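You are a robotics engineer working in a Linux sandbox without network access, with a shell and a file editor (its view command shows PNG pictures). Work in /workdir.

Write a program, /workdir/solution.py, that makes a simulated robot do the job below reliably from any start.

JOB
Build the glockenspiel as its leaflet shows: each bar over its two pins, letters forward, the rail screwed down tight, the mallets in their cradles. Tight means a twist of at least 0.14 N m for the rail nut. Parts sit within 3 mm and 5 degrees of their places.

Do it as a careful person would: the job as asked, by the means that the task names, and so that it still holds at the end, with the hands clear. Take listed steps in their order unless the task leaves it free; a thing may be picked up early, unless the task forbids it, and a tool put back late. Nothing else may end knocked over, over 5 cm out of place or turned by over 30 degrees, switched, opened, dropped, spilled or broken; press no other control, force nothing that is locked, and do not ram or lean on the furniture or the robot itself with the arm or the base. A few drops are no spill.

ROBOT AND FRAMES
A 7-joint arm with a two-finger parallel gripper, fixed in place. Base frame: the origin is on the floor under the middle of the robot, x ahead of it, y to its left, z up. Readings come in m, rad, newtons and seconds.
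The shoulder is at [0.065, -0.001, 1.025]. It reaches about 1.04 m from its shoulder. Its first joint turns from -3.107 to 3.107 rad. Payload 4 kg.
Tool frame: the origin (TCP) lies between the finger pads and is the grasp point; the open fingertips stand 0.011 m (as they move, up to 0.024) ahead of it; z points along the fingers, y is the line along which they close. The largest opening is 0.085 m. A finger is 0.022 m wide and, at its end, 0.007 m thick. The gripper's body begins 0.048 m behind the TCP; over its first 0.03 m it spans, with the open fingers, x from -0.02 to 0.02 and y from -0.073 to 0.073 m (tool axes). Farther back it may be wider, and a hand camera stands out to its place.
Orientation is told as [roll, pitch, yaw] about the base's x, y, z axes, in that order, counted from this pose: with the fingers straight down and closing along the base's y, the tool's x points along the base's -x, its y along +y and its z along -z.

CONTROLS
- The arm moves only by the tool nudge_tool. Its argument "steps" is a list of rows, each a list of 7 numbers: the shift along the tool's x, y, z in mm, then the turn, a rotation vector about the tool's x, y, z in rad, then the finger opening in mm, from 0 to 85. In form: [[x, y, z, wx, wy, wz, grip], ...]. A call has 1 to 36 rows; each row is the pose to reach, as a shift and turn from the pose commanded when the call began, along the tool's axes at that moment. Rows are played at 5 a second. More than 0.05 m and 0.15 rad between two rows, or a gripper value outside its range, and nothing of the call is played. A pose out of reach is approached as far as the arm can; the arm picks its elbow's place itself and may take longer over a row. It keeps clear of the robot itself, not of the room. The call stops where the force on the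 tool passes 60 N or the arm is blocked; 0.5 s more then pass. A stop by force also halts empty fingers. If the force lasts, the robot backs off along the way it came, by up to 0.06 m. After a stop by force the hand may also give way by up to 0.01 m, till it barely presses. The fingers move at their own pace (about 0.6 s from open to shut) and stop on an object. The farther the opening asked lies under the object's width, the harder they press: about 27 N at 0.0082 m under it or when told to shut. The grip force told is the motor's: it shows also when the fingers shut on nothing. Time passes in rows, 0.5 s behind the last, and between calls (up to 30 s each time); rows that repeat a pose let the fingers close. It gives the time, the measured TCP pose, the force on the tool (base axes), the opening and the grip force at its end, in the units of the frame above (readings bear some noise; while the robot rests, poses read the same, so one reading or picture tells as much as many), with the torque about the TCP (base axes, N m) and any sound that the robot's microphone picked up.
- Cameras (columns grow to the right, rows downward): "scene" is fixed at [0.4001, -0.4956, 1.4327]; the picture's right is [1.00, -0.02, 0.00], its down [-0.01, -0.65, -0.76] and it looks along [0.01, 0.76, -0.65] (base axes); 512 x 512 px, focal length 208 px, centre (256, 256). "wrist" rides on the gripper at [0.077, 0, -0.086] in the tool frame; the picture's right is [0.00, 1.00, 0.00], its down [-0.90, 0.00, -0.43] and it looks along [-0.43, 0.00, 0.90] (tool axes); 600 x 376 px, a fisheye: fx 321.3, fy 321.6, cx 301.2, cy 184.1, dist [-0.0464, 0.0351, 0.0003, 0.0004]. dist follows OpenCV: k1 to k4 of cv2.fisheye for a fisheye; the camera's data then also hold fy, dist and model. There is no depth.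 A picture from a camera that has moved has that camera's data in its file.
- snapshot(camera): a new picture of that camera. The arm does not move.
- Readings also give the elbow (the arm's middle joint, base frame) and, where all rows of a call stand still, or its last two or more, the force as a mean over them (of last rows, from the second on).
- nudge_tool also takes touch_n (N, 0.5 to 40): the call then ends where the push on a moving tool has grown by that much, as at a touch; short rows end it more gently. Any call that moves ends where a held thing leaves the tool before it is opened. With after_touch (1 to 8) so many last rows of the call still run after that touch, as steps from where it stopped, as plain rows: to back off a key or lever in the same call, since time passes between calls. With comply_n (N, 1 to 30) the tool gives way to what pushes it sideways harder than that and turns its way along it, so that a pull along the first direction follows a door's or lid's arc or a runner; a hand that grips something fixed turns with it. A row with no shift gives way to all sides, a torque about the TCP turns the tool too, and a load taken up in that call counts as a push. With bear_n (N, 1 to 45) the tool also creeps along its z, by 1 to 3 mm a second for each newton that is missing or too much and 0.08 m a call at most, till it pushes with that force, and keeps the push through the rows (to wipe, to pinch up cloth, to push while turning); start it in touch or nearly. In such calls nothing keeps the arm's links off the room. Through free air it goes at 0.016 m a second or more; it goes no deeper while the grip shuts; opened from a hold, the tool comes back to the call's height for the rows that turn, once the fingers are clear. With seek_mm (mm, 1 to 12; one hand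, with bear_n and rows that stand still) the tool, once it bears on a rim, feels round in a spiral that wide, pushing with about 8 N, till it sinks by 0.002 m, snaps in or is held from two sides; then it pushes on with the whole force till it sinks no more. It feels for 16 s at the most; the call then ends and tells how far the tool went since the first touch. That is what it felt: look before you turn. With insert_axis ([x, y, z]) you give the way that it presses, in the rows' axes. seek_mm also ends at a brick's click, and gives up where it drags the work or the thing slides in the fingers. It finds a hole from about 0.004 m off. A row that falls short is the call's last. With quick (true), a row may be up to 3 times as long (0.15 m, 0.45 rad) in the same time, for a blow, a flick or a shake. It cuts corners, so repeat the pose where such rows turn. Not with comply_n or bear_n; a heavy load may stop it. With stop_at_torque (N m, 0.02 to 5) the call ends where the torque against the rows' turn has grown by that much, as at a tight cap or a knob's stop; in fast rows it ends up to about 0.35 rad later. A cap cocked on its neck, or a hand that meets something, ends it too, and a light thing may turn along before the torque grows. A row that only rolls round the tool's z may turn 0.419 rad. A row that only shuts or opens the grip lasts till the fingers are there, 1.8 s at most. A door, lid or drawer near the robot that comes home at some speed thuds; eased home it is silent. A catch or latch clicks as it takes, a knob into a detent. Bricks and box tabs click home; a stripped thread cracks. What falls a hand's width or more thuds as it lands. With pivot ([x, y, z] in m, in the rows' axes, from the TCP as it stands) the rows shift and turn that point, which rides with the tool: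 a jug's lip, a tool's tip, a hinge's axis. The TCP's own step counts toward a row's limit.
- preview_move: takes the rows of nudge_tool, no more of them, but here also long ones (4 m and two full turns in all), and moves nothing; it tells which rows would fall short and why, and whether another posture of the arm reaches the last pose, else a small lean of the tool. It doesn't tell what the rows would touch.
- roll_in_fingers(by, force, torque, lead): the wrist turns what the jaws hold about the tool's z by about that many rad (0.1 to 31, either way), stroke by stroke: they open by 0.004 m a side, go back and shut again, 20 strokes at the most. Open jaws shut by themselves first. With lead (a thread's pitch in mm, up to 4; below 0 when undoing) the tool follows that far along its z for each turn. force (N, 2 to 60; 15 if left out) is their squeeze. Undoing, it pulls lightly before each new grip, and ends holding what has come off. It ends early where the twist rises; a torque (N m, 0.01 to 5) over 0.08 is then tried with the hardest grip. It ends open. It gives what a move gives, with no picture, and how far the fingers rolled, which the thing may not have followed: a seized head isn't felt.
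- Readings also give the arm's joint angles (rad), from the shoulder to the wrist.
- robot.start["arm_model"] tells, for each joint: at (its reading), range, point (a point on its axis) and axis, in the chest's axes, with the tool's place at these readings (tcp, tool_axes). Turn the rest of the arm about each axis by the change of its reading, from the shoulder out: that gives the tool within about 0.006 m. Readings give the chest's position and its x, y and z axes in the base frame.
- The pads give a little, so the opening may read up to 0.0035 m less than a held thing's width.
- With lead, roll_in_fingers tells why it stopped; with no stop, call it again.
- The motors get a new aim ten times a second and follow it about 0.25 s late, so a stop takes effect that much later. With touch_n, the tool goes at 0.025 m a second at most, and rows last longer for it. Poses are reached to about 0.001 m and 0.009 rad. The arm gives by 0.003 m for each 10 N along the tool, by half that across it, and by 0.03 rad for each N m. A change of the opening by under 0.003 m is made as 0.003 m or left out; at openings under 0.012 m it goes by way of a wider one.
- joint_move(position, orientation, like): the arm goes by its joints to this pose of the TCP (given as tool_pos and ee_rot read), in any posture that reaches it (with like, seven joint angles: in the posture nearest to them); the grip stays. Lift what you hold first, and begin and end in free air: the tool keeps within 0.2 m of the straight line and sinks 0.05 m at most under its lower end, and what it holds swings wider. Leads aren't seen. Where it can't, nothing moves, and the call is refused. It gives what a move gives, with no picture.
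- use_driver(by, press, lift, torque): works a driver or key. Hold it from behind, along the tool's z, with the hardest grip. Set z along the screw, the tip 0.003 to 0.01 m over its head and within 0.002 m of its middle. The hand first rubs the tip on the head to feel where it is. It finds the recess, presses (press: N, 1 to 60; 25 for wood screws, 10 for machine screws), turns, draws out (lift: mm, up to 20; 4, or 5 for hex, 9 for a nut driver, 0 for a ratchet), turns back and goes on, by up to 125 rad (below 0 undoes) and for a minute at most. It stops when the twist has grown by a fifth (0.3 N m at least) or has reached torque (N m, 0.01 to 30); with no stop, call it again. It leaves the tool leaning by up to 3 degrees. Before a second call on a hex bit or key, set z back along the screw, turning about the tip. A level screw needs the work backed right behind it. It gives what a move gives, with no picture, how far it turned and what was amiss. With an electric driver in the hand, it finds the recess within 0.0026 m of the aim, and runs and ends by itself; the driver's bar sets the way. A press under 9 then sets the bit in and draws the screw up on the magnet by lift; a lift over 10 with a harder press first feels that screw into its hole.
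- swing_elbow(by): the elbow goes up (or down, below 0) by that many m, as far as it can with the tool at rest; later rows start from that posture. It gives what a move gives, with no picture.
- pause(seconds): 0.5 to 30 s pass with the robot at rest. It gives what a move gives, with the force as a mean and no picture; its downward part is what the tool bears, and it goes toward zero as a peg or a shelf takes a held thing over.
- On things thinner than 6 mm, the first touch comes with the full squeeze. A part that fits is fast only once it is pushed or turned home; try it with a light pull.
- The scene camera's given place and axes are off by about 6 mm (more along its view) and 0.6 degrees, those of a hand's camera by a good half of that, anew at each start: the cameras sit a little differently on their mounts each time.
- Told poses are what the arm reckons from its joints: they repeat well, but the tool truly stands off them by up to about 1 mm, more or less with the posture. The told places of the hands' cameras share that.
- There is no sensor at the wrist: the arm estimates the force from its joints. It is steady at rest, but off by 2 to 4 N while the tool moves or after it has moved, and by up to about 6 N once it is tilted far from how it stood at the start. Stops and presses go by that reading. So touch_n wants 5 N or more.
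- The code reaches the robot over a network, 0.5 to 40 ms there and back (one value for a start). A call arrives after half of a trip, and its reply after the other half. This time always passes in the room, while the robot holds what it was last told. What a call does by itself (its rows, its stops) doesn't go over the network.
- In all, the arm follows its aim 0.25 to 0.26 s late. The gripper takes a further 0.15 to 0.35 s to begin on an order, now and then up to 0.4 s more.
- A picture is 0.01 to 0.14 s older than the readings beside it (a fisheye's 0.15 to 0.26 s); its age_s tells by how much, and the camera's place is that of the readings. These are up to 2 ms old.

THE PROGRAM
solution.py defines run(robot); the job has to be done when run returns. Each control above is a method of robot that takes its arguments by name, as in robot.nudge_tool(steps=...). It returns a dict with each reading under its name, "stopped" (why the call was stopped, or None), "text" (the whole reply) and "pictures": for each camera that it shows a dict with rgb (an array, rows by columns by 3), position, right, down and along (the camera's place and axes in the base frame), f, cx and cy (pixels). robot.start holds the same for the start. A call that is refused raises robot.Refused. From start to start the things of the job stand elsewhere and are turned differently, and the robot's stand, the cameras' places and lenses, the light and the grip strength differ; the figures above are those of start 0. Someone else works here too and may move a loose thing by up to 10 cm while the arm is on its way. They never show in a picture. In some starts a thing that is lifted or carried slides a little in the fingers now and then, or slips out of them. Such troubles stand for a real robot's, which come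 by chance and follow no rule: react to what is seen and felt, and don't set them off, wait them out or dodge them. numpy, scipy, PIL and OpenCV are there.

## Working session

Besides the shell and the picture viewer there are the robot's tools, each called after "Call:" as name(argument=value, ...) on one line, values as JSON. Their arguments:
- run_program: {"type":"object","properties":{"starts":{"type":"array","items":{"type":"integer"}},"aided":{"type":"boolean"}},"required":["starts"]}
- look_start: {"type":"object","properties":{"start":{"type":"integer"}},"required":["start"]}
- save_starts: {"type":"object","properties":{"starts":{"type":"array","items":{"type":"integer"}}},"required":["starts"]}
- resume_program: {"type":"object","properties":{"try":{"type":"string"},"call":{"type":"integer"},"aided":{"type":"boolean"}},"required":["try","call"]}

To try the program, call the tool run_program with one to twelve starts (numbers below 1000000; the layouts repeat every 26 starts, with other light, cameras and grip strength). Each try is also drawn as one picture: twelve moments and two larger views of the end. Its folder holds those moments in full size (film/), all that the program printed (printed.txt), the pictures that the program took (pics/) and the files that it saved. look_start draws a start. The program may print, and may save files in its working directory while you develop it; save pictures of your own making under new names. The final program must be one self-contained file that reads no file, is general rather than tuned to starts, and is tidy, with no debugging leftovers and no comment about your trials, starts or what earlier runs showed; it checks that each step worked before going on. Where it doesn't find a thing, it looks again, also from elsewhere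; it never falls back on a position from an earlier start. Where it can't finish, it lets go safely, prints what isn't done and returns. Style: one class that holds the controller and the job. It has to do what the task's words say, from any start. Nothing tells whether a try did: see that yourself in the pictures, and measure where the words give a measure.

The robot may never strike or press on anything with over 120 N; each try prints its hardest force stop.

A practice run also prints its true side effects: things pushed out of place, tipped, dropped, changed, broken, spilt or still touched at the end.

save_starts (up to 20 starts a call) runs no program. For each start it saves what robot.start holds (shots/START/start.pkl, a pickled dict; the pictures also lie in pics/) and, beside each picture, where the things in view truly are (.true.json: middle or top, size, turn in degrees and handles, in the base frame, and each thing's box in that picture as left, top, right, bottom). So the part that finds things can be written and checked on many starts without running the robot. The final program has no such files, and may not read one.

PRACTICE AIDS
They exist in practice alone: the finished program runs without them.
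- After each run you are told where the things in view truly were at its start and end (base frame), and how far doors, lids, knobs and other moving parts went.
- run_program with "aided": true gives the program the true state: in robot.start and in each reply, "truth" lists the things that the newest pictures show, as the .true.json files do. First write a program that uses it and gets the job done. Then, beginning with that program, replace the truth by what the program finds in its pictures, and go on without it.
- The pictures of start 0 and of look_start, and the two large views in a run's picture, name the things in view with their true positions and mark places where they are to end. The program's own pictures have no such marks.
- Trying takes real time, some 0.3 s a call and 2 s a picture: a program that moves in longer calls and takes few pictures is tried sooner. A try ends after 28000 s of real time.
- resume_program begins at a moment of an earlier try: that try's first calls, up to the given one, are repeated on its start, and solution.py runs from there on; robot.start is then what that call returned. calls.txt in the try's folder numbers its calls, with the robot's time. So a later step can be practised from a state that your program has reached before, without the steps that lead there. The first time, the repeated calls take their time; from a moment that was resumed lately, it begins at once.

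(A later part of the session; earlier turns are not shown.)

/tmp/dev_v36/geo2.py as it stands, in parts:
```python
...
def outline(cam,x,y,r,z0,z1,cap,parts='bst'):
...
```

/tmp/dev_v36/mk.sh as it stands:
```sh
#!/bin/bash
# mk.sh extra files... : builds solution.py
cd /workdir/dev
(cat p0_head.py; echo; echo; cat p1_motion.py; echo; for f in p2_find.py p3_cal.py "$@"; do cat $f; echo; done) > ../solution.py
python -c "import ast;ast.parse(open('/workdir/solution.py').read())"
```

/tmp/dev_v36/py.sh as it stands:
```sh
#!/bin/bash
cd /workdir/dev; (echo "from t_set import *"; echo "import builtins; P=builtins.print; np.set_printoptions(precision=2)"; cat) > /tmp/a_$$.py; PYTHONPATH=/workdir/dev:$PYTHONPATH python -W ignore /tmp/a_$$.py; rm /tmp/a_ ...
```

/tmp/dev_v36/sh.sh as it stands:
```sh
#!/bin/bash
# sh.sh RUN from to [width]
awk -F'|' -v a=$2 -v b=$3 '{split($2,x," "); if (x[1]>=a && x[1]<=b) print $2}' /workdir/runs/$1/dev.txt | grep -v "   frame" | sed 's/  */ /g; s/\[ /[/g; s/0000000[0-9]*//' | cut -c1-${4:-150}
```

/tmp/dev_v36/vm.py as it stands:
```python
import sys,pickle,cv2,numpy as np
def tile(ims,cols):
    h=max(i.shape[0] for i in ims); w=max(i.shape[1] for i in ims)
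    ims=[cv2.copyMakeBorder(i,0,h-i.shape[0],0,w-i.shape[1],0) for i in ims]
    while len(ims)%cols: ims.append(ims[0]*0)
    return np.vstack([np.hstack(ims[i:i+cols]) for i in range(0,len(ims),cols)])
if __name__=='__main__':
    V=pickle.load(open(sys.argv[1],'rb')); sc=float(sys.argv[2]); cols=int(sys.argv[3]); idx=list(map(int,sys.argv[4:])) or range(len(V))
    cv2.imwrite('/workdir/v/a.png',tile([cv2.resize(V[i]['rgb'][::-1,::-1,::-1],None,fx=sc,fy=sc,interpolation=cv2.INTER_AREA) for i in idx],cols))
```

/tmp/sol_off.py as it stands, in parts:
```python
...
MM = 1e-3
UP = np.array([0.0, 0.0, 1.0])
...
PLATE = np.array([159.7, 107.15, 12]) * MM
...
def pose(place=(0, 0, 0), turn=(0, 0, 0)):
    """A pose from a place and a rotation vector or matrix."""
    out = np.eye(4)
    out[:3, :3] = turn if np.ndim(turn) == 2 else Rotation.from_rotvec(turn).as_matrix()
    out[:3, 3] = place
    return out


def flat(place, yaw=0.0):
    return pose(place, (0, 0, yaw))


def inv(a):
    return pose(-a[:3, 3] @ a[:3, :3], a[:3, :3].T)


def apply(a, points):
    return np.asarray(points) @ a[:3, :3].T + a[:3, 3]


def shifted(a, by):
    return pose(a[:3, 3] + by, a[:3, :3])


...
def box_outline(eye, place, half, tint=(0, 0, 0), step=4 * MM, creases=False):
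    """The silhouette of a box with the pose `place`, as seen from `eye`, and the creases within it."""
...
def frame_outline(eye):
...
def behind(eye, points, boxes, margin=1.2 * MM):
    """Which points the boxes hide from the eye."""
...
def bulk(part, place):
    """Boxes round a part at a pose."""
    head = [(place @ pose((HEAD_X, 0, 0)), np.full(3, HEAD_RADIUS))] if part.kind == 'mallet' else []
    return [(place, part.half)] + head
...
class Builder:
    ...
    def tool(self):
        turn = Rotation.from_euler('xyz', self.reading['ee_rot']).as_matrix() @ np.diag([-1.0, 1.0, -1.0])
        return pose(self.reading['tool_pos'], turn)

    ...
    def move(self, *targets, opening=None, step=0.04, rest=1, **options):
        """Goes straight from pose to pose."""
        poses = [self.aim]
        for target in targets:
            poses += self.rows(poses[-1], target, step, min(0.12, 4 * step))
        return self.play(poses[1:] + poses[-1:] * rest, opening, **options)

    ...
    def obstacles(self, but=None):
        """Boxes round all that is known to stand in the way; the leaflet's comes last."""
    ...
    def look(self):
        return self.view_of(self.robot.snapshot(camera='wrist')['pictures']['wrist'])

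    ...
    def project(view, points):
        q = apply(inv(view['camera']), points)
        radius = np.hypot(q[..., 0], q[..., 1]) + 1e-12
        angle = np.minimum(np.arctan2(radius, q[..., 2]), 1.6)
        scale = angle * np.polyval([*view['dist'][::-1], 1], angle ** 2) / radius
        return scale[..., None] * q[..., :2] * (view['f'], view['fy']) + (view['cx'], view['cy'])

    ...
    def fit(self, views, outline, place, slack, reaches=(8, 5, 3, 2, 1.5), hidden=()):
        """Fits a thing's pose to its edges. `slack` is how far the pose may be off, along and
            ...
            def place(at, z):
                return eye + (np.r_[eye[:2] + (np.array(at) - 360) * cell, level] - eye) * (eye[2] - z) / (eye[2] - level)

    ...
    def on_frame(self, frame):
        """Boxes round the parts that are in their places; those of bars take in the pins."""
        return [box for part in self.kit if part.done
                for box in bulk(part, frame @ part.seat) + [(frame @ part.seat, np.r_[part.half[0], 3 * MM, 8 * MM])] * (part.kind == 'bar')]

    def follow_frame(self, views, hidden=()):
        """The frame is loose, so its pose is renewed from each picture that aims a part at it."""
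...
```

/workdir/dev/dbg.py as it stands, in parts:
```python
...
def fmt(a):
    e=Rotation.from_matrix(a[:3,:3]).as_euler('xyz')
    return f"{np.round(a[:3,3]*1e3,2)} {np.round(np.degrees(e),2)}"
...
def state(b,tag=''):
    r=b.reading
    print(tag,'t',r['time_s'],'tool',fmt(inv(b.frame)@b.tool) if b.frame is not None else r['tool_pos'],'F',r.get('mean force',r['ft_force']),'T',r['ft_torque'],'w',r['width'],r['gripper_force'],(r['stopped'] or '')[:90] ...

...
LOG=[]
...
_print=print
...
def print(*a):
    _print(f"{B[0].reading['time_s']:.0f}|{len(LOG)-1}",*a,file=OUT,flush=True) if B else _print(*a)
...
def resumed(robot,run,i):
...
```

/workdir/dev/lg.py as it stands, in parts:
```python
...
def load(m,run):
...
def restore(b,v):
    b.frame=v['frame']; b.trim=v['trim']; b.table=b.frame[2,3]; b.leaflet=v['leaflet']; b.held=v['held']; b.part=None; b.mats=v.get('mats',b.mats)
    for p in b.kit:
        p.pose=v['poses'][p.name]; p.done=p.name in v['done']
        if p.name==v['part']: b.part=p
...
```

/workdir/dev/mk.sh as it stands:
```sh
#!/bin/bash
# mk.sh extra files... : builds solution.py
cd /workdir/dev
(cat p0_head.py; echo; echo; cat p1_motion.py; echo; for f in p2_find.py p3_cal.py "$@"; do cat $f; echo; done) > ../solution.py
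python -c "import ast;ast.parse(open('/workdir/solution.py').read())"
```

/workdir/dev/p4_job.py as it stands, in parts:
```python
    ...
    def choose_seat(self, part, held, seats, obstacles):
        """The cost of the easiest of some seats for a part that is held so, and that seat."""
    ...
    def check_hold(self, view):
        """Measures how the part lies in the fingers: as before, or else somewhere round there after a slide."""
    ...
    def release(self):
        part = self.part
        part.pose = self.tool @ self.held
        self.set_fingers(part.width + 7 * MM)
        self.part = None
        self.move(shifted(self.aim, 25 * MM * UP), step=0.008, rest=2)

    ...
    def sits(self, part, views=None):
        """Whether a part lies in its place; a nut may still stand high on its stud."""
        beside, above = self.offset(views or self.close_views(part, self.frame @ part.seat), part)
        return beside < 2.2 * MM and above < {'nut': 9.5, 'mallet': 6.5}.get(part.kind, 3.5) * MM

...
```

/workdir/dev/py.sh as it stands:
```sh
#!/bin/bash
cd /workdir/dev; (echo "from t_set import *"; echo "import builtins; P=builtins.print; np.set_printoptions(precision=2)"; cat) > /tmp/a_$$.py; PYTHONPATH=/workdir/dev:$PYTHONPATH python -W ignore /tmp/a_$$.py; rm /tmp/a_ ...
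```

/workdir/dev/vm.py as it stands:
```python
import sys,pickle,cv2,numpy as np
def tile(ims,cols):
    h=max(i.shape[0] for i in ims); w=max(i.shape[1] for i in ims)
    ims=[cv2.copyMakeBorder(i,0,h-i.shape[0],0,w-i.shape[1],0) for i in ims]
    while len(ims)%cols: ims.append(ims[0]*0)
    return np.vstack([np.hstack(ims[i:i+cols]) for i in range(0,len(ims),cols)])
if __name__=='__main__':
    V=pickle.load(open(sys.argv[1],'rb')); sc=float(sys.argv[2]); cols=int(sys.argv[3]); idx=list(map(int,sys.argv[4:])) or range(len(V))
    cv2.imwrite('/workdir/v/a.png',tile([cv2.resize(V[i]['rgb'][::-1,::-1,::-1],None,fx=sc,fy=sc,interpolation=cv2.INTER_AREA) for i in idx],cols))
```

```bash
cd /workdir/dev && cat t_set.py exp10.py mv.py; ls ../runs | tail -40; ./sh.sh 041_start19 62 100 170
```

```text
from lg import *
m=mod(); globals().update({k:v for k,v in vars(m).items() if not k.startswith('__') and k!='load'}); np.set_printoptions(suppress=True,precision=1,linewidth=200)
rng=np.random.default_rng(0)
def triples(L,tag):
    i=0
    while i<len(L)-2:
        if all(tag in L[i+k]['tags'][:3] for k in range(3)): yield i; i+=3
        else: i+=1
def tp(V,p):
    for v in V:
        for t in v['truth'] or []:
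            if t['name']=='tone bar' and abs(t['size'][1]-p.length)<0.001: return flat(np.array(t['centre'])+UP*0.0005,np.radians(t['yaw'])+np.pi/2)
if __name__=='__main__':
  for run,name,idx in (('026_start4','teal bar',(58,63,68,73)),('026_start4','yellow bar',(46,)),('026_start0','yellow bar',(26,30)),('026_start3','red bar',(18,22))):
    b,L=load(m,run); p=[p for p in b.kit if p.name==name][0]
    for i in idx:
        V=L[i:i+3]; restore(b,V[0]); T=tp(V,p); out=''
        for cr in (False,True):
            m.CR[0]=cr; R=[]
            for k in range(8):
                g=T@pose(rng.normal(size=3)*(2,2,3)*MM,rng.normal(size=3)*(0.05,0.02,0.02))
                P,s=b.fit(V,p.outline,g,(6,5,8,120,100,60),(14,10,7,5,3,2,1.5)); R.append((s*100,(P[2,3]-T[2,3])*1e3,np.degrees(rotvec(inv(T)@P)[0])))
            R=np.array(sorted(R)); out+=f" | {R[-1]} {R[4]} {R[0]} lvl {b.fit(V,p.outline,T,(3,3,0,0,0,30),(5,3,2,1.5))[1]:.2f}"
        print(name[:3],i,round((T[2,3]-b.table)*1e3,1),out)
def dry(b):
    def mv(*c,**k): b.aim=c[-1]; b.n=len(c)
    b.lift_elbow=lambda:None; b.move=mv; b.__class__=type('Dry',(m.Builder,),{'tool':property(lambda s:s.aim)})
def stocked(pat='0[2-9][0-9]*'):
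    seen=set()
    for run in [os.path.basename(r) for r in sorted(glob.glob('/workdir/runs/'+pat))[::-1] if os.path.exists(r+'/log.pkl')]:
        s=int(run.split('start')[-1])%26
        if s in seen: continue
        try: b,L=load(m,run)
        except Exception: continue
        ia=[i for i,v in enumerate(L) if v['tags'][0]=='approach']
        if not ia or L[0]['tags'][0]!='find_frame' or any(L[ia[0]]['poses'][p.name] is None for p in b.kit[:8]): continue
        seen.add(s); restore(b,L[ia[0]]); dry(b); yield run,b,L
def run(robot):
    tr,i,name=open('/workdir/dev/case.txt').read().strip().split(','); b=resumed(robot,tr,int(i))
    try:
        for n in name.split('+'):
            p=[p for p in b.kit if p.name==n][0]
            if p.pose is None: p.pose=pickle.load(open(f'/workdir/runs/{tr}/log.pkl','rb'))[int(i)+1]['poses'][n]
            b.install(p)
    except Failure as e: print('Stopped',e)
    finally: pickle.dump(LOG,open('log.pkl','wb'))
import sys; from lg import *; from vm import tile
m=mod(); sc=float(sys.argv[1]); cols=int(sys.argv[2]); ims=[]
for a in sys.argv[3:]:
    run,idx=a.split(':'); b,L=load(m,run)
    for i in map(int,idx.split(',')):
        im=L[i]['image'][...,::-1]; im=np.clip(im/max(np.percentile(im,99.5),60),0,1)
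        im=cv2.resize((255*im**0.7).astype(np.uint8),None,fx=sc,fy=sc,interpolation=cv2.INTER_AREA if sc<1 else cv2.INTER_CUBIC)
        cv2.putText(im,f"{run[-7:]} {i}",(5,15),0,0.5,(0,255,255)); ims.append(im)
cv2.imwrite('/workdir/v/a.png',tile(ims,cols))
027_start0
028_start3
029_start3
030_start3
031_start3
032_start0
032_start19
032_start24
032_start25
032_start4
032_start6
033_start25
034_start0
034_start11
034_start12
034_start13
034_start19
034_start6
035_start0
035_start11
035_start12
035_start13
035_start19
035_start6
036_start0
036_start11
036_start12
036_start14
036_start19
036_start23
037_start23
038_start23
039_start23
040_start0
041_start19
041_start41
041_start42
041_start43
041_start44
041_start52
64 sits rail 3 [0.73 -0.3 0.23] [-1.12 0.07 0.17] 0.91
67 left nut examined [-23. -208.72 6. ] [-0. 0. 44.65] [0.97]
68 left nut seen put [-23.08 -209. 6. ] [0. 0. 44.65] 1.0 tool [-23.25 -208.86 58.12] [180. -0.11 71.04] 0.035
68 gripped 0.0218 21.7 [0.09 0.06 0.27] [-0.05 0.1 -0.14] -0.3
69 hold [0.18 0.08 0.13] [-0.07 -0.01 -0. ] 0.88 1
70 hold [0.07 -0.01 0.06] [-0.14 -0.3 0. ] 0.83 6
70 sink 3.6 [1.19 0.68 10.59] [0.04 -0.33 -0.02] 
71 hold [-0.04 -0.05 -0.09] [-0.12 0.23 -0. ] 0.85 6
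72 hold [0.08 0.07 0.13] [0.15 -0.12 -0. ] 0.75 6
72 sink 4.2 [1.32 0.59 11.16] [-0.17 -0.14 -0.05] stopped in row 16: the force on the tool
73 hold [-0.17 -0.1 -0.25] [0.22 0.04 -0. ] 0.85 6
74 hold [0.16 0.08 0.2 ] [-0.02 0.07 0. ] 0.79 6
74 sink 3.9 [1.06 1.4 10.92] [-0.08 -0.1 -0.05] stopped in row 10: the force on the tool
75 hold [-0.1 -0.03 -0.12] [0.23 -0.21 -0. ] 0.81 6
76 hold [0.04 0.03 0.06] [-0.18 -0.16 0. ] 0.81 6
76 sink 3.9 [1.63 0.99 10.93] [0.48 -0.52 -0.05] stopped in row 12: the force on the tool
76 The left nut: it does not go onto its place.
79 left nut examined [-23.8 -207.73 6. ] [-0. 0. 44.43] [0.97]
80 left nut seen put [-24.54 -207.93 6. ] [-0. 0. 44.43] 1.0 tool [-23.83 -207.89 58.22] [-179.89 0. 70.76] 0.035
80 gripped 0.0218 21.6 [-0.25 -0.29 -0.03] [-0.15 0.05 -0.08] 0.1
81 hold [0.53 0.15 0.36] [-0.11 0.1 -0. ] 0.85 6
82 hold [-0.12 -0.04 -0.13] [-0.15 -0.07 0. ] 0.77 6
82 sink 3.6 [0.97 0.42 10.58] [0.02 -0.42 0.06] stopped in row 18: the force on the tool
83 hold [0.05 0.01 0.05] [0.06 0.05 0. ] 0.88 1
84 hold [-0.22 -0.08 -0.27] [0. -0.1 -0. ] 0.83 6
84 sink 3.4 [1.1 0.2 10.39] [0.25 -0.19 0.03] stopped in row 19: the force on the tool
85 hold [0.23 0.1 0.26] [0.07 -0.07 -0. ] 0.83 6
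86 hold [-0.03 0.02 -0. ] [0.06 -0.03 0. ] 0.79 6
86 sink 4.6 [-0.38 -1.7 11.63] [-0.11 0.49 0. ] stopped in row 14: the force on the tool
87 hold [-0.01 -0.04 -0.02] [0.32 0.03 0. ] 0.85 6
88 hold [-0.18 -0.11 -0.23] [-0.25 0.07 -0. ] 0.8 6
88 sink 4.0 [-0.15 0.19 11.01] [0.33 -0.56 0.16] stopped in row 12: the force on the tool
88 The left nut: it does not go onto its place.
92 left nut examined [-24.75 -213.21 6. ] [-0. -0. 44.45] [0.97]
93 left nut seen put [-24.92 -213.28 6. ] [-0. 0. 44.45] 1.0 tool [-24.59 -213.7 58.52] [-179.89 0. 70.56] 0.035
93 gripped 0.0218 21.2 [-0.66 -0.13 0.27] [-0.15 0.05 -0.14] -0.3
94 hold [0.13 0.04 0.03] [-0.03 -0.03 0. ] 0.9 1
95 hold [-0.12 -0.14 -0.17] [-0.11 -0.13 0. ] 0.83 6
95 sink -0.4 [-0.48 0.18 6.56] [-0.13 0.15 -0.04] 
96 sits left nut 1 [0.39 1.54 7.12] [0.29 0.13 -0. ] 0.79
96 screw 2.2 7.0 0.0 0.0 0.0 0.0 0.0 0.0 0.0 0.0 0.0 0.0 0.0 0.0 0.0 0.0 0.0 0.0 0.0 1.1 0.8S 1.1
99 sits left nut 3 [-0.17 -0.17 -0.1 ] [-1.28 0.45 -0. ] 0.86
100 ELBOW [-0.06 1.21 -0.48 0.91 0.18 0.62 0.56]
```

```bash
cd /workdir/dev && cat lg.py && python mv.py 1.6 2 041_start19:69,70,95,96
```

```text
import pickle,glob,hashlib,cv2,numpy as np,sys,os
from off import module,Dummy
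def load(m,run):
    run=glob.glob('/workdir/runs/'+run)[0]; L=pickle.load(open(run+'/log.pkl','rb')); s=int(run.split('start')[-1])
    if not os.path.exists(run+'/md5.pkl'):
        pickle.dump({hashlib.md5(np.ascontiguousarray(cv2.imread(f)[...,::-1]).tobytes()).hexdigest():f for f in glob.glob(run+'/pics/*wrist.png')},open(run+'/md5.pkl','wb'))
    H=pickle.load(open(run+'/md5.pkl','rb'))
    class V(dict):
        def __missing__(self,k):
            if k=='image': self[k]=cv2.imread(H[self['md5']])[...,::-1].astype(np.float32)*np.float32(self.get('balance',1)); return self[k]
            if k=='grain': self[k]=np.median(np.linalg.norm(cv2.Laplacian(self['image'],-1),axis=2)); return self[k]
            raise KeyError(k)
    r=Dummy(); r.start=pickle.load(open(f'/workdir/shots/{s%26}/start.pkl','rb')); b=m.Builder(r)
    v0=[v for v in L if v['tags'][0]=='approach'][:1]
    if v0 and 'mats' not in v0[0]: restore(b,v0[0]); b.mats=b.find_mats()
    return b,[V(v) for v in L]
def restore(b,v):
    b.frame=v['frame']; b.trim=v['trim']; b.table=b.frame[2,3]; b.leaflet=v['leaflet']; b.held=v['held']; b.part=None; b.mats=v.get('mats',b.mats)
    for p in b.kit:
        p.pose=v['poses'][p.name]; p.done=p.name in v['done']
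        if p.name==v['part']: b.part=p
def mod(): return module(['p0_head.py','p1_motion.py','p2_find.py','p3_cal.py','p4_job.py','dbg.py'])
if __name__=='__main__':
    from vm import tile
    m=mod(); b,L=load(m,sys.argv[1]); sc=float(sys.argv[2]); cols=int(sys.argv[3])
    ims=[]
    for i in map(int,sys.argv[4:]):
        im=cv2.resize((255*(L[i]['image'][...,::-1]/255)**0.7).astype(np.uint8),None,fx=sc,fy=sc,interpolation=cv2.INTER_AREA)
        cv2.putText(im,f"{i} {L[i]['tags'][0]}",(5,15),0,0.5,(0,255,255)); ims.append(im)
    cv2.imwrite('/workdir/v/a.png',tile(ims,cols))
```

View /workdir/v/a.png

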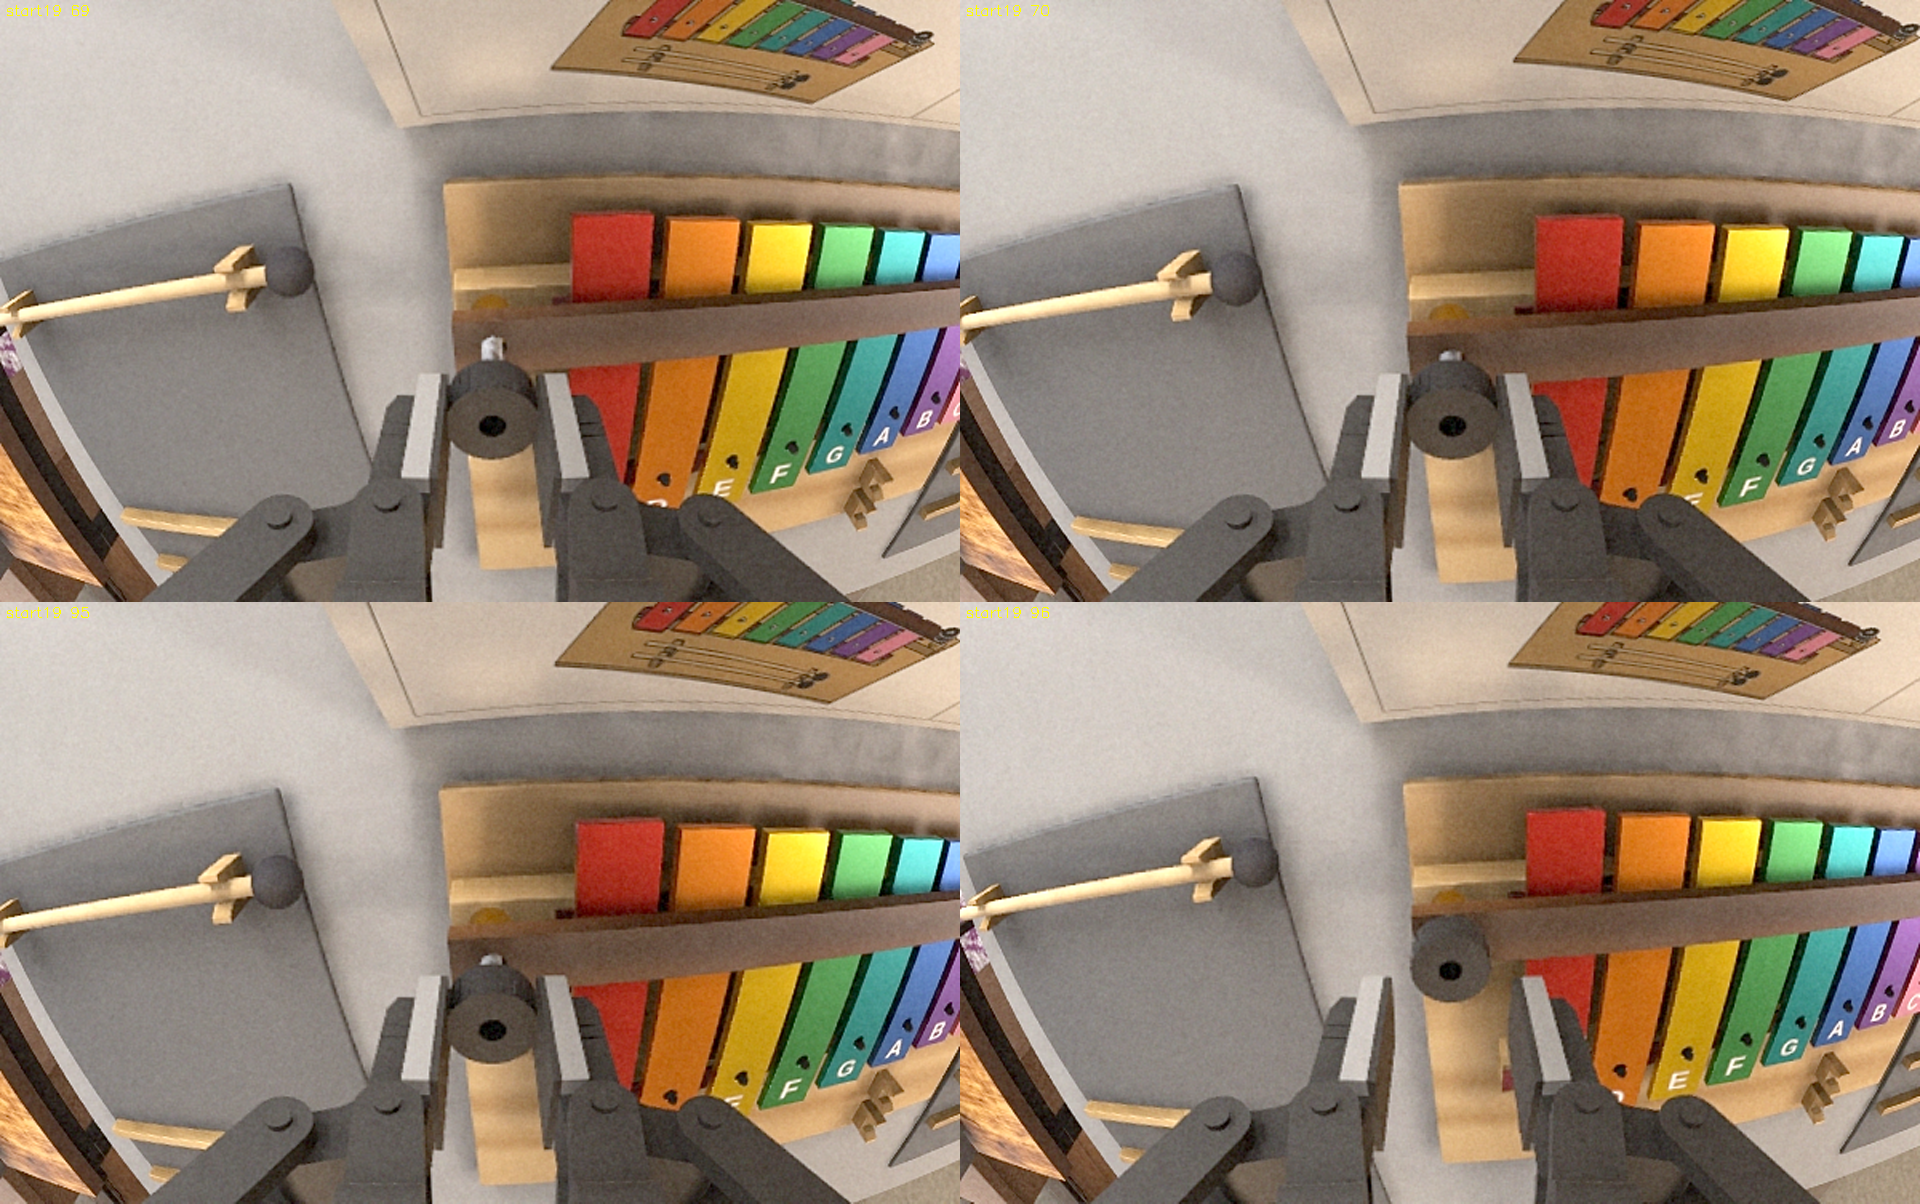

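```bash
cd /workdir/dev && awk -F'|' '{split($2,x," "); if (x[1]>=86 && x[1]<=102) print $2}' ../runs/041_start52/dev.txt | sed 's/  */ /g; s/\[ /[/g' | cut -c1-150
```

```text
87 left nut examined [-257.72 22.76 11. ] [0. -0. 45.3] [0.97]
88 left nut seen put [-257.55 22.5 11. ] [-0. -0. 45.3] 1.0 tool [-257.86 22.74 62.73] [-179.89 0.11 101.48] 0.035
88 gripped 0.0213 32.1 [-0.39 0.32 0.26] [0.03 -0.16 0.07] -0.5
89 hold [0.06 0.02 0.33] [0.45 -0.28 -0. ] 0.88 1
89 frame [-0.48 -2.02 -1.33] [0.06 -0. 0.06] 0.91
90 hold [0.07 0.13 0.24] [-0.22 0.28 -0. ] 0.88 1
90 frame [-0.41 -0.17 -1.26] [0.06 -0.02 0. ] 0.9
90 sink 3.1 [0.91 0.74 10.11] [-0.03 -0.08 0.05] stopped in row 19: the force on the tool
91 hold [0.17 0.29 -0.06] [0.08 0.29 0. ] 0.87 1
91 frame [-0.16 -0.21 -1.11] [0.06 -0.02 0.22] 0.94
92 hold [0.06 0.1 0.09] [0.32 -0.16 -0. ] 0.83 6
92 frame [-0.01 0.1 -1.3 ] [0.06 -0.03 0.03] 0.9
92 sink 3.7 [0.68 0.67 10.69] [0.05 -0.21 -0.2 ] 
93 hold [0.51 0.51 -0.05] [1.12 0.75 0.01] 0.86 1
93 frame [-5.02 -1.63 0.05] [-0.01 0.03 0.6 ] 0.69
94 hold [-0.09 -0.01 -0.11] [0.55 0.48 0. ] 0.84 6
94 frame [-1.67 -0.73 0.05] [0. -0. 0.65] 0.83
95 hold [-0.11 -0.09 -0.15] [0.08 0.49 0. ] 0.82 6
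95 frame [-1.57 -0.64 0.15] [0.01 -0.01 0.55] 0.83
96 hold [0. -0.02 -0.01] [0.38 0.13 0. ] 0.78 6
96 frame [-1.69 -0.54 -0.45] [0.02 0.01 0.49] 0.83
96 sink 0.0 [-0.65 1.02 7. ] [0.23 0.01 0.01] 
97 frame [-1.12 -0.35 -1.38] [0.07 -0.02 0.44] 0.89
97 sits left nut 1 [0.56 1.56 6.96] [0.05 0.64 -0. ] 0.86
97 screw 2.2 6.7 0.0 0.0 0.0 0.0 0.0 0.0 0.0 0.0 0.0 0.0 0.0 0.0 0.0 0.0 0.0 0.0 0.0 1.2S 1.2S
100 frame [0.06 1.41 -0.14] [0.09 0.03 0.19] 0.88
100 sits left nut 3 [-0.28 -0.22 -0.49] [1.5 -0.95 -0.03] 0.74
101 ELBOW [-0.21 1.49 -0.96 0.71 0.44 0.52 0.79]
```

```bash
cd /workdir/dev && for r in ../runs/03[4-6]* ../runs/041*; do echo $(basename $r) $(grep -A40 -E "nut seen put" $r/dev.txt | grep -E "sink|nut 1 " | grep -v mallet | sed 's/.*sink \([-0-9.]*\) .*/s\1/; s/.*sits \(.\).* nut 1 \(\[[^]]*\]\).*/\1\2/; s/  */ /g' | tr '\n' ' ' | cut -c1-200); done
```

```text
034_start0
034_start11
034_start12
034_start13
034_start19
034_start6
035_start0 s-0.2 l[0.26 1.51 7.05]
035_start11 s2.7 s3.4 s3.3 s3.3 s-0.6 l[0.4 1.11 6.78]
035_start12
035_start13 s0.0 l[0.45 0.57 7.02] s-0.2 r[-0.2 0.07 5.01] s-0.2 s1.1
035_start19 s4.1 s0.7 l[0.24 1.41 6.64]
035_start6 s-0.1 l[0.26 0.11 5.91] s-0.5 r[0.03 1.2 7.82] s-0.3 s-0.1
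036_start0 s0.1 l[0.34 1.5 7.18] s-0.4 r[0.05 0.14 6.49]
036_start11 s4.1 s0.2 l[0.32 1.14 6.67] s0.2 r[-0.16 0.13 5.9 ] s0.2 s-0.5
036_start12 s-0.5 l[0.07 0.41 6.41] s0.6 r[ 0.54 -0.24 8.19] s-0.1 s0.6
036_start14 s0.2 l[0.34 0.52 6.47] s-0.2 r[-0.19 -0. 6.08] s1.0 s0.1
036_start19 s3.1 s3.6 s4.2 s0.0 l[0.32 1.77 7.52] s-0.6 r[ 0.31 -0.02 6.79] s0.3 s0.4
036_start23 s-0.8 l[0.36 0.49 6.33] s0.9 r[ 0.24 -0.75 5.18] s-0.1 s0.4
041_start19 s3.6 s4.2 s3.9 s3.9 s3.6 s3.4 s4.6 s4.0 s-0.4 l[0.39 1.54 7.12] s-0.3 r[-0.44 0.03 6.09] s-0.1 s-0.1
041_start41 s0.7 l[0.18 0.57 6.42] s0.0 r[0.43 0.55 7.9 ] s0.2 s-0.1
041_start42 s0.3 l[ 0.16 -0.4 4.82] s-0.0 r[0.24 0.82 8.49] s0.4 s0.4
041_start43 s0.3 l[0.32 0.98 8.13] s-0.1 r[0.47 0.07 8.3 ] s0.0 s0.6
041_start44 s3.9 s-0.3 l[0.29 0.79 6.9 ] s-0.7 r[0.41 1.38 9.64] s0.5 s0.2
041_start52 s3.1 s3.7 s0.0 l[0.56 1.56 6.96] s0.3 r[-0. -0.39 6.06] s-0.1 s0.4
```

```bash
cd /workdir/dev && ./py.sh <<'E'
np.set_printoptions(precision=4)
b,L=load(m,'041_start52')
for i in range(89,98):
    v=L[i]; out=f"{i} tool z {v['tool'][2,3]:.4f}"
    for t in v['truth']:
        if t['name'] in('glockenspiel frame','frame') or 'frame' in t['name'] or 'nut' in t['name'] or 'rail' in t['name']: out+=f" | {t['name'][-5:]} {np.array(t['centre'])} {t.get('yaw')}"
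    P(out)
E
python mv.py 1.0 3 041_start52:92,93,94,95,96,97
```

```text
89 tool z 0.8281 | frame [0.569 0.305 0.756] -45.0 |  rail [0.618 0.352 0.772] -46.0 | l nut [0.516 0.456 0.808] -40.0
90 tool z 0.8162 | frame [0.569 0.305 0.756] -45.0 |  rail [0.618 0.352 0.772] -46.0 | l nut [0.513 0.455 0.796] -40.0
91 tool z 0.8274 | frame [0.569 0.305 0.756] -45.0 |  rail [0.617 0.352 0.772] -45.0 | l nut [0.514 0.456 0.807] -43.0
92 tool z 0.8165 | frame [0.569 0.305 0.756] -45.0 |  rail [0.617 0.352 0.772] -45.0 | l nut [0.512 0.455 0.796] -43.0
93 tool z 0.8253 | frame [0.567 0.306 0.764] -45.0 |  rail [0.615 0.353 0.781] -45.0 | l nut [0.512 0.455 0.805] -48.0
94 tool z 0.8166 | frame [0.563 0.307 0.76 ] -44.0 |  rail [0.611 0.356 0.776] -44.0 | l nut [0.505 0.456 0.796] -47.0
95 tool z 0.8166 | frame [0.561 0.308 0.76 ] -43.0 |  rail [0.608 0.357 0.776] -43.0 | l nut [0.502 0.457 0.796] -47.0
96 tool z 0.8163 | frame [0.56  0.309 0.76 ] -43.0 |  rail [0.606 0.358 0.776] -43.0 | l nut [0.499 0.457 0.795] -46.0
97 tool z 0.8354 | frame [0.558 0.31  0.756] -42.0 |  rail [0.604 0.359 0.772] -43.0 | l nut [0.496 0.458 0.788] -46.0
```

View /workdir/v/a.png

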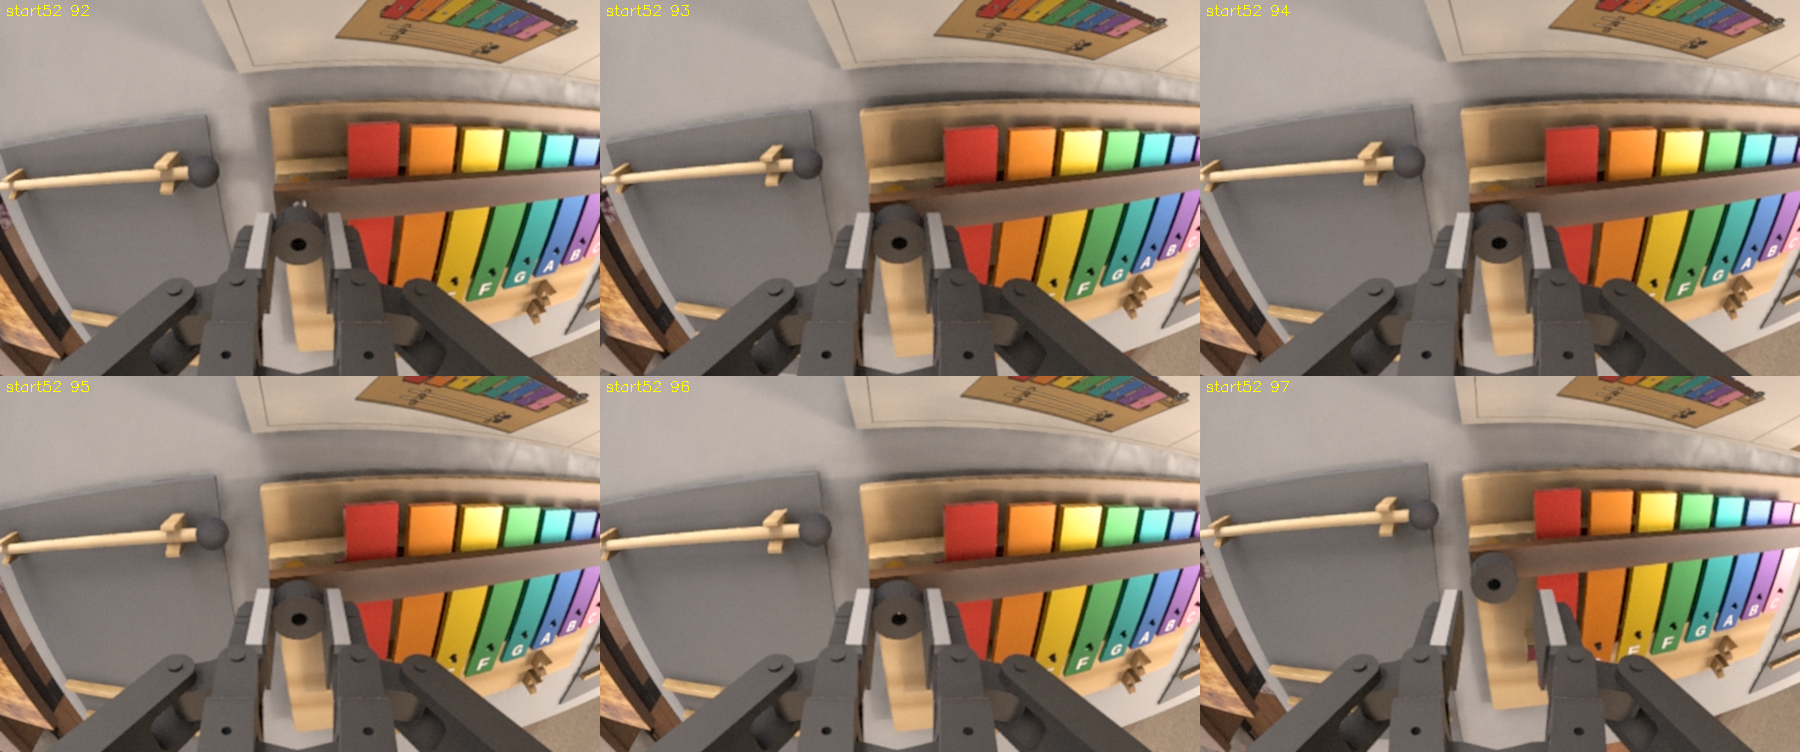

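```bash
cd /workdir/dev && cat > exp12.py <<'E'
def run(robot):
    tr,i,dx,dy=open('/workdir/dev/case.txt').read().strip().split(','); b=resumed(robot,tr,int(i))
    p=b.part; view=b.look(); frame=b.follow_frame([view],bulk(p,b.check_hold(view)))
    seat=b.choose_seat(p,b.held,p.seats,b.obstacles())[1]
    seat=frame@pose((float(dx)*MM,float(dy)*MM,0))@seat
    b.move(shifted(seat,12.5*MM*UP)@inv(b.held),step=0.003); state(b,'over')
    t=b.reading['time_s']; a=b.tool
    b.reading=robot.nudge_tool(steps=[[0,0,0,0,0,0,0]]*3,bear_n=8,seek_mm=4,insert_axis=(-b.aim[2,:3]).tolist())
    _print(b.reading['text'][:900]); state(b,'seek'); print('rel',fmt(inv(seat)@b.tool@b.held), np.round((b.tool-a)[:3,3]@frame[:3,:3]*1e3,2),b.reading['time_s']-t)
    b.aim=b.tool
    view=b.look(); b.follow_frame([view],bulk(p,b.check_hold(view)))
    b.release(); b.sits(p,[b.look()]); b.sits(p)
    pickle.dump(LOG,open('log.pkl','wb'))
E
echo "041_start19,70,0,0" > case.txt; ./mk.sh p4_job.py dbg.py exp12.py; grep snapshot ../runs/041_start19/calls.txt | sed -n 71p; head -3 ../runs/041_start19/calls.txt
```

```text
218 345.5 s snapshot
1 7.6 s joint_move
2 8.7 s nudge_tool
3 8.7 s snapshot
```

Call:
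resume_program(try="041_start19", call=218, aided=true)

```text
start 19: the program ran to its end; ended at 377 s after 13 calls; force stops 0; side effects: none; picture: runs/042_start19/film.png
truly, at the start (base frame, m): glockenspiel frame middle [0.559, 0.28, 0.756], turned -45.0 degrees; tone bar middle [0.29, 0.402, 0.742], turned -41.0 degrees; tone bar middle [0.731, -0.059, 0.742], turned -45.0 degrees; tone bar middle [0.62, 0.05, 0.742], turned -45.0 degrees; tone bar middle [0.211, 0.469, 0.742], turned -41.0 degrees; tone bar middle [0.657, 0.014, 0.742], turned -45.0 degrees; tone bar middle [0.329, 0.368, 0.742], turned -41.0 degrees; tone bar middle [0.694, -0.023, 0.742], turned -45.0 degrees; tone bar middle [0.25, 0.436, 0.742], turned -41.0 degrees; keeper rail middle [0.421, 0.079, 0.729], turned 136.0 degrees; mallet middle [0.391, 0.553, 0.744], turned -41.0 degrees; mallet middle [0.805, 0.121, 0.744], turned -45.0 degrees; rail nut middle [0.396, 0.148, 0.731], turned -91.0 degrees; rail nut middle [0.873, 0.211, 0.731], turned -42.0 degrees; parts rest middle [0.309, 0.464, 0.738], turned -41.0 degrees; glockenspiel leaflet middle [0.744, 0.421, 0.858], turned -43.0 degrees
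truly, at the end (base frame, m): glockenspiel frame middle [0.558, 0.277, 0.756], turned -44.0 degrees; tone bar middle [0.498, 0.37, 0.759], turned -44.0 degrees; tone bar middle [0.521, 0.351, 0.759], turned -44.0 degrees; tone bar middle [0.545, 0.331, 0.759], turned -44.0 degrees; tone bar middle [0.568, 0.311, 0.759], turned -44.0 degrees; tone bar middle [0.592, 0.29, 0.759], turned -44.0 degrees; tone bar middle [0.616, 0.271, 0.759], turned -43.0 degrees; tone bar middle [0.64, 0.25, 0.759], turned -44.0 degrees; tone bar middle [0.662, 0.229, 0.759], turned -44.0 degrees; keeper rail middle [0.604, 0.325, 0.772], turned 136.0 degrees; mallet middle [0.391, 0.553, 0.744], turned -41.0 degrees; mallet middle [0.805, 0.121, 0.744], turned -45.0 degrees; rail nut middle [0.498, 0.426, 0.788], turned -92.0 degrees; parts rest middle [0.309, 0.464, 0.738], turned -41.0 degrees; glockenspiel leaflet middle [0.744, 0.421, 0.858], turned -43.0 degrees
truly, parts that move: a sharp five piano key turns from 0 (shut) to 3 (open) degrees: -0 at the start, -0 to -0 on the way, -0 at the end
time_s: 364.5
tool_pos: [0.4978, 0.426, 0.8061]
ee_rot: [-0.007, 0.007, -2.403]
ft_force: [-1.6, 0.3, 5.3]
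mean force: [-0.52, -1.18, 9.6]
ft_torque: [0.25, -0.02, -0.11]
width: 0.0204
gripper_force: 21.8
joint angles: [0.763, 0.932, -0.005, 1.173, -0.003, 1.03, -0.026]
elbow: [0.3079, 0.23, 1.276]
joints allow a turn about the tool's z of: [3.491, -3.665]
the tool went since the first touch: [-0.0035, -0.0038, -0.0021]
chest position: [-0.0001, 0.0001, 1.0249]
chest axes: [[1.0, 0.0, 0.0001], [0.0, 1.0, 0.0], [-0.0001, 0.0, 1.0]]
```

```bash
cd /workdir/dev && cat ../runs/042_start19/dev.txt | cut -c1-260; tail -n +14 ../runs/042_start19/printed.txt | head
```

```text
346|0    hold [ 0.01 -0.04 -0.  ] [-0.23 -0.23  0.  ] 0.83 6
346|0    frame [-0.45 -0.33 -0.76] [ 0.04 -0.05 -0.05] 0.82
347|0 over t 346.8 tool [-146.31   67.08   89.02] [-179.94    0.     86.37] F [0.8, -1.3, 2.7] T [0.25, 0.23, -0.12] w 0.0218 21.9  []
364|0 seek t 364.5 tool [-145.99   63.47   80.92] [-179.6    -0.4    86.89] F [-0.52, -1.18, 9.6] T [0.25, -0.02, -0.11] w 0.0204 21.8  []
364|0 rel [-3.07 -1.77  4.86] [ 0.21 -0.26  0.5 ] [ 0.32 -3.61 -8.1 ] 17.69999999999999
364|1    hold [-0.    0.03  2.06] [-0.08  0.04 -0.  ] 0.86 2
364|1    frame [ 1.23 -3.4  -1.11] [0.05 0.01 1.08] 0.87
368|2    frame [ 0.25  0.74 -1.  ] [ 0.06 -0.05 -0.05] 0.88
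368|2    sits left nut 1 [0.29 2.13 7.75] [0.92 0.18 0.  ] 0.84
377|5    frame [0.23 1.65 0.16] [ 0.08  0.05 -0.1 ] 0.85
377|5    sits left nut 3 [-0.31 -0.12  6.11] [0.33 0.11 0.  ] 0.89
chest axes: [[1.0, 0.0, 0.0001], [0.0, 1.0, 0.0], [-0.0001, 0.0, 1.0]]
```

```bash
cd /workdir/dev && cat > t_stud.txt <<'E'
np.set_printoptions(precision=1)
m.print=lambda *a:None
def moved(rows,place):
    R=place[:3,:3]; return np.hstack([apply(place,rows[:,:3]),rows[:,3:6]@R.T,rows[:,6:9]@R.T,rows[:,9:]])
def built(b,kinds,base=True):
    def f(eye):
        rows=[]
        solid=[p for p in b.kit if p.done]
        if base:
            r=m.frame_outline(eye); rows.append(r[~behind(eye,r[:,:3],b.on_frame(pose()))])
        for p in solid:
            if p.kind in kinds:
                r=moved(p.outline(apply(inv(p.seat),eye)),p.seat)
                rows.append(r[~behind(eye,r[:,:3],[x for q in solid if q is not p for x in bulk(q,q.seat)])])
        return np.vstack(rows)
    return f
res={}
for run in sorted(glob.glob('/workdir/runs/0[34][0-9]*')):
    run=os.path.basename(run)
    if run<'035' or not os.path.exists('/workdir/runs/'+run+'/log.pkl'): continue
    try: b,L=load(m,run)
    except Exception as e: continue
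    for i,v in enumerate(L):
        if v['tags'][0]=='install' and 'rail' in v['done'] and i and (L[i-1]['part'] or '').endswith('nut'):
            restore(b,v); p=[p for p in b.kit if p.name==L[i-1]['part']][0]; out=''
            hid=bulk(p,b.frame@shifted(p.seat,6*MM*UP))
            for name,ol,sl in (('A',built(b,()),0.7),('rail',built(b,('rail',),False),0.7),('f+r',built(b,('rail',)),0.7),('all',built(b,('rail','bar')),0.7),('r+b',built(b,('rail','bar'),False),0.7)):
                F,s=b.fit([v],ol,b.frame,(3,3,sl,1.5,1.5,15),(10,6,4,3,2,1.5),hid)
                seat=F@shifted(p.seat,6.3*MM*UP)
                N,s2=b.fit([v],p.outline,seat,(3,3,0,0,0,0),(6,4,3,2,1.5))
                e=(inv(seat)@N)[:2,3]*1e3; res.setdefault((p.name,name),[]).append(np.r_[e,(F[2,3]-b.table)*1e3,s*10]); out+=f" | {e} {(F[2,3]-b.table)*1e3:.1f}"
            if os.environ.get('V'): P(run,p.name[0],out)
for k,x in res.items(): x=np.array(x); P(k,len(x),'mean',np.round(x.mean(0),2).tolist(),'sd',np.round(x.std(0),2).tolist(),'max',np.linalg.norm(x[:,:2],axis=1).max().round(2))
E
./py.sh < t_stud.txt
```

```text
('left nut', 'A') 17 mean [0.28, 0.58, -0.63, 9.11] sd [0.12, 0.44, 0.38, 0.3] max 1.26
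('left nut', 'rail') 17 mean [-0.14, 0.02, -0.6, 9.68] sd [0.57, 0.56, 0.19, 0.14] max 1.1
('left nut', 'f+r') 17 mean [0.25, -0.08, -1.02, 8.95] sd [0.23, 0.53, 0.47, 0.38] max 0.99
('left nut', 'all') 17 mean [-0.31, 0.18, 0.24, 8.15] sd [0.42, 0.52, 0.47, 0.32] max 1.21
('left nut', 'r+b') 17 mean [-0.48, 0.12, -0.02, 8.55] sd [0.51, 0.56, 0.58, 0.35] max 1.41
('right nut', 'A') 14 mean [-0.11, -0.11, -0.14, 9.29] sd [0.13, 0.27, 0.4, 0.78] max 0.77
('right nut', 'rail') 14 mean [-0.37, 0.78, -0.09, 8.55] sd [0.59, 0.36, 0.31, 2.45] max 2.03
('right nut', 'f+r') 14 mean [-0.04, 0.52, 0.18, 8.98] sd [0.24, 0.25, 1.08, 0.85] max 1.0
('right nut', 'all') 14 mean [0.06, 0.3, -0.23, 8.48] sd [0.39, 0.47, 0.44, 0.74] max 0.91
('right nut', 'r+b') 14 mean [0.12, 0.4, -0.21, 8.56] sd [0.56, 0.58, 0.43, 0.67] max 1.31
```

```bash
cd /workdir/dev && ./py.sh <<'E'
from vm import tile
m.print=lambda *a:None
ims=[]
for run,i in (('041_start19',69),('041_start52',89),('041_start43',None),('041_start44',None)):
    b,L=load(m,run)
    if i is None: i=[k for k,v in enumerate(L) if v['tags'][0]=='aim_at_seat' and v['part']=='left nut'][0]
    v=L[i]; restore(b,v)
    F=b.frame
    im=np.clip(v['image'][...,::-1]/np.percentile(v['image'],99.5),0,1); im=cv2.resize((255*im**0.8).astype(np.uint8),None,fx=6,fy=6,interpolation=cv2.INTER_CUBIC)
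    ol=box_outline(apply(inv(F),v['camera'][:3,3]), flat((0, 0, PLATE[2] / 2)), PLATE * (1, 1, 0.5),step=8*MM,creases=True)
    for u in b.project(v,apply(F,ol[:,:3])):
        u=(u+.5)*6-.5; cv2.circle(im,(int(u[0]*16),int(u[1]*16)),20,(0,255,0),-1,cv2.LINE_AA,4)
    c=(b.project(v,apply(F,np.array([[-0.16,0.107,0.012]])))[0]*6).astype(int)
    ims.append(im[c[1]-60:c[1]+260,max(0,c[0]-80):max(0,c[0]-80)+900])
cv2.imwrite('/workdir/v/a.png',tile(ims,2))
E
```

```text
(no output)
```

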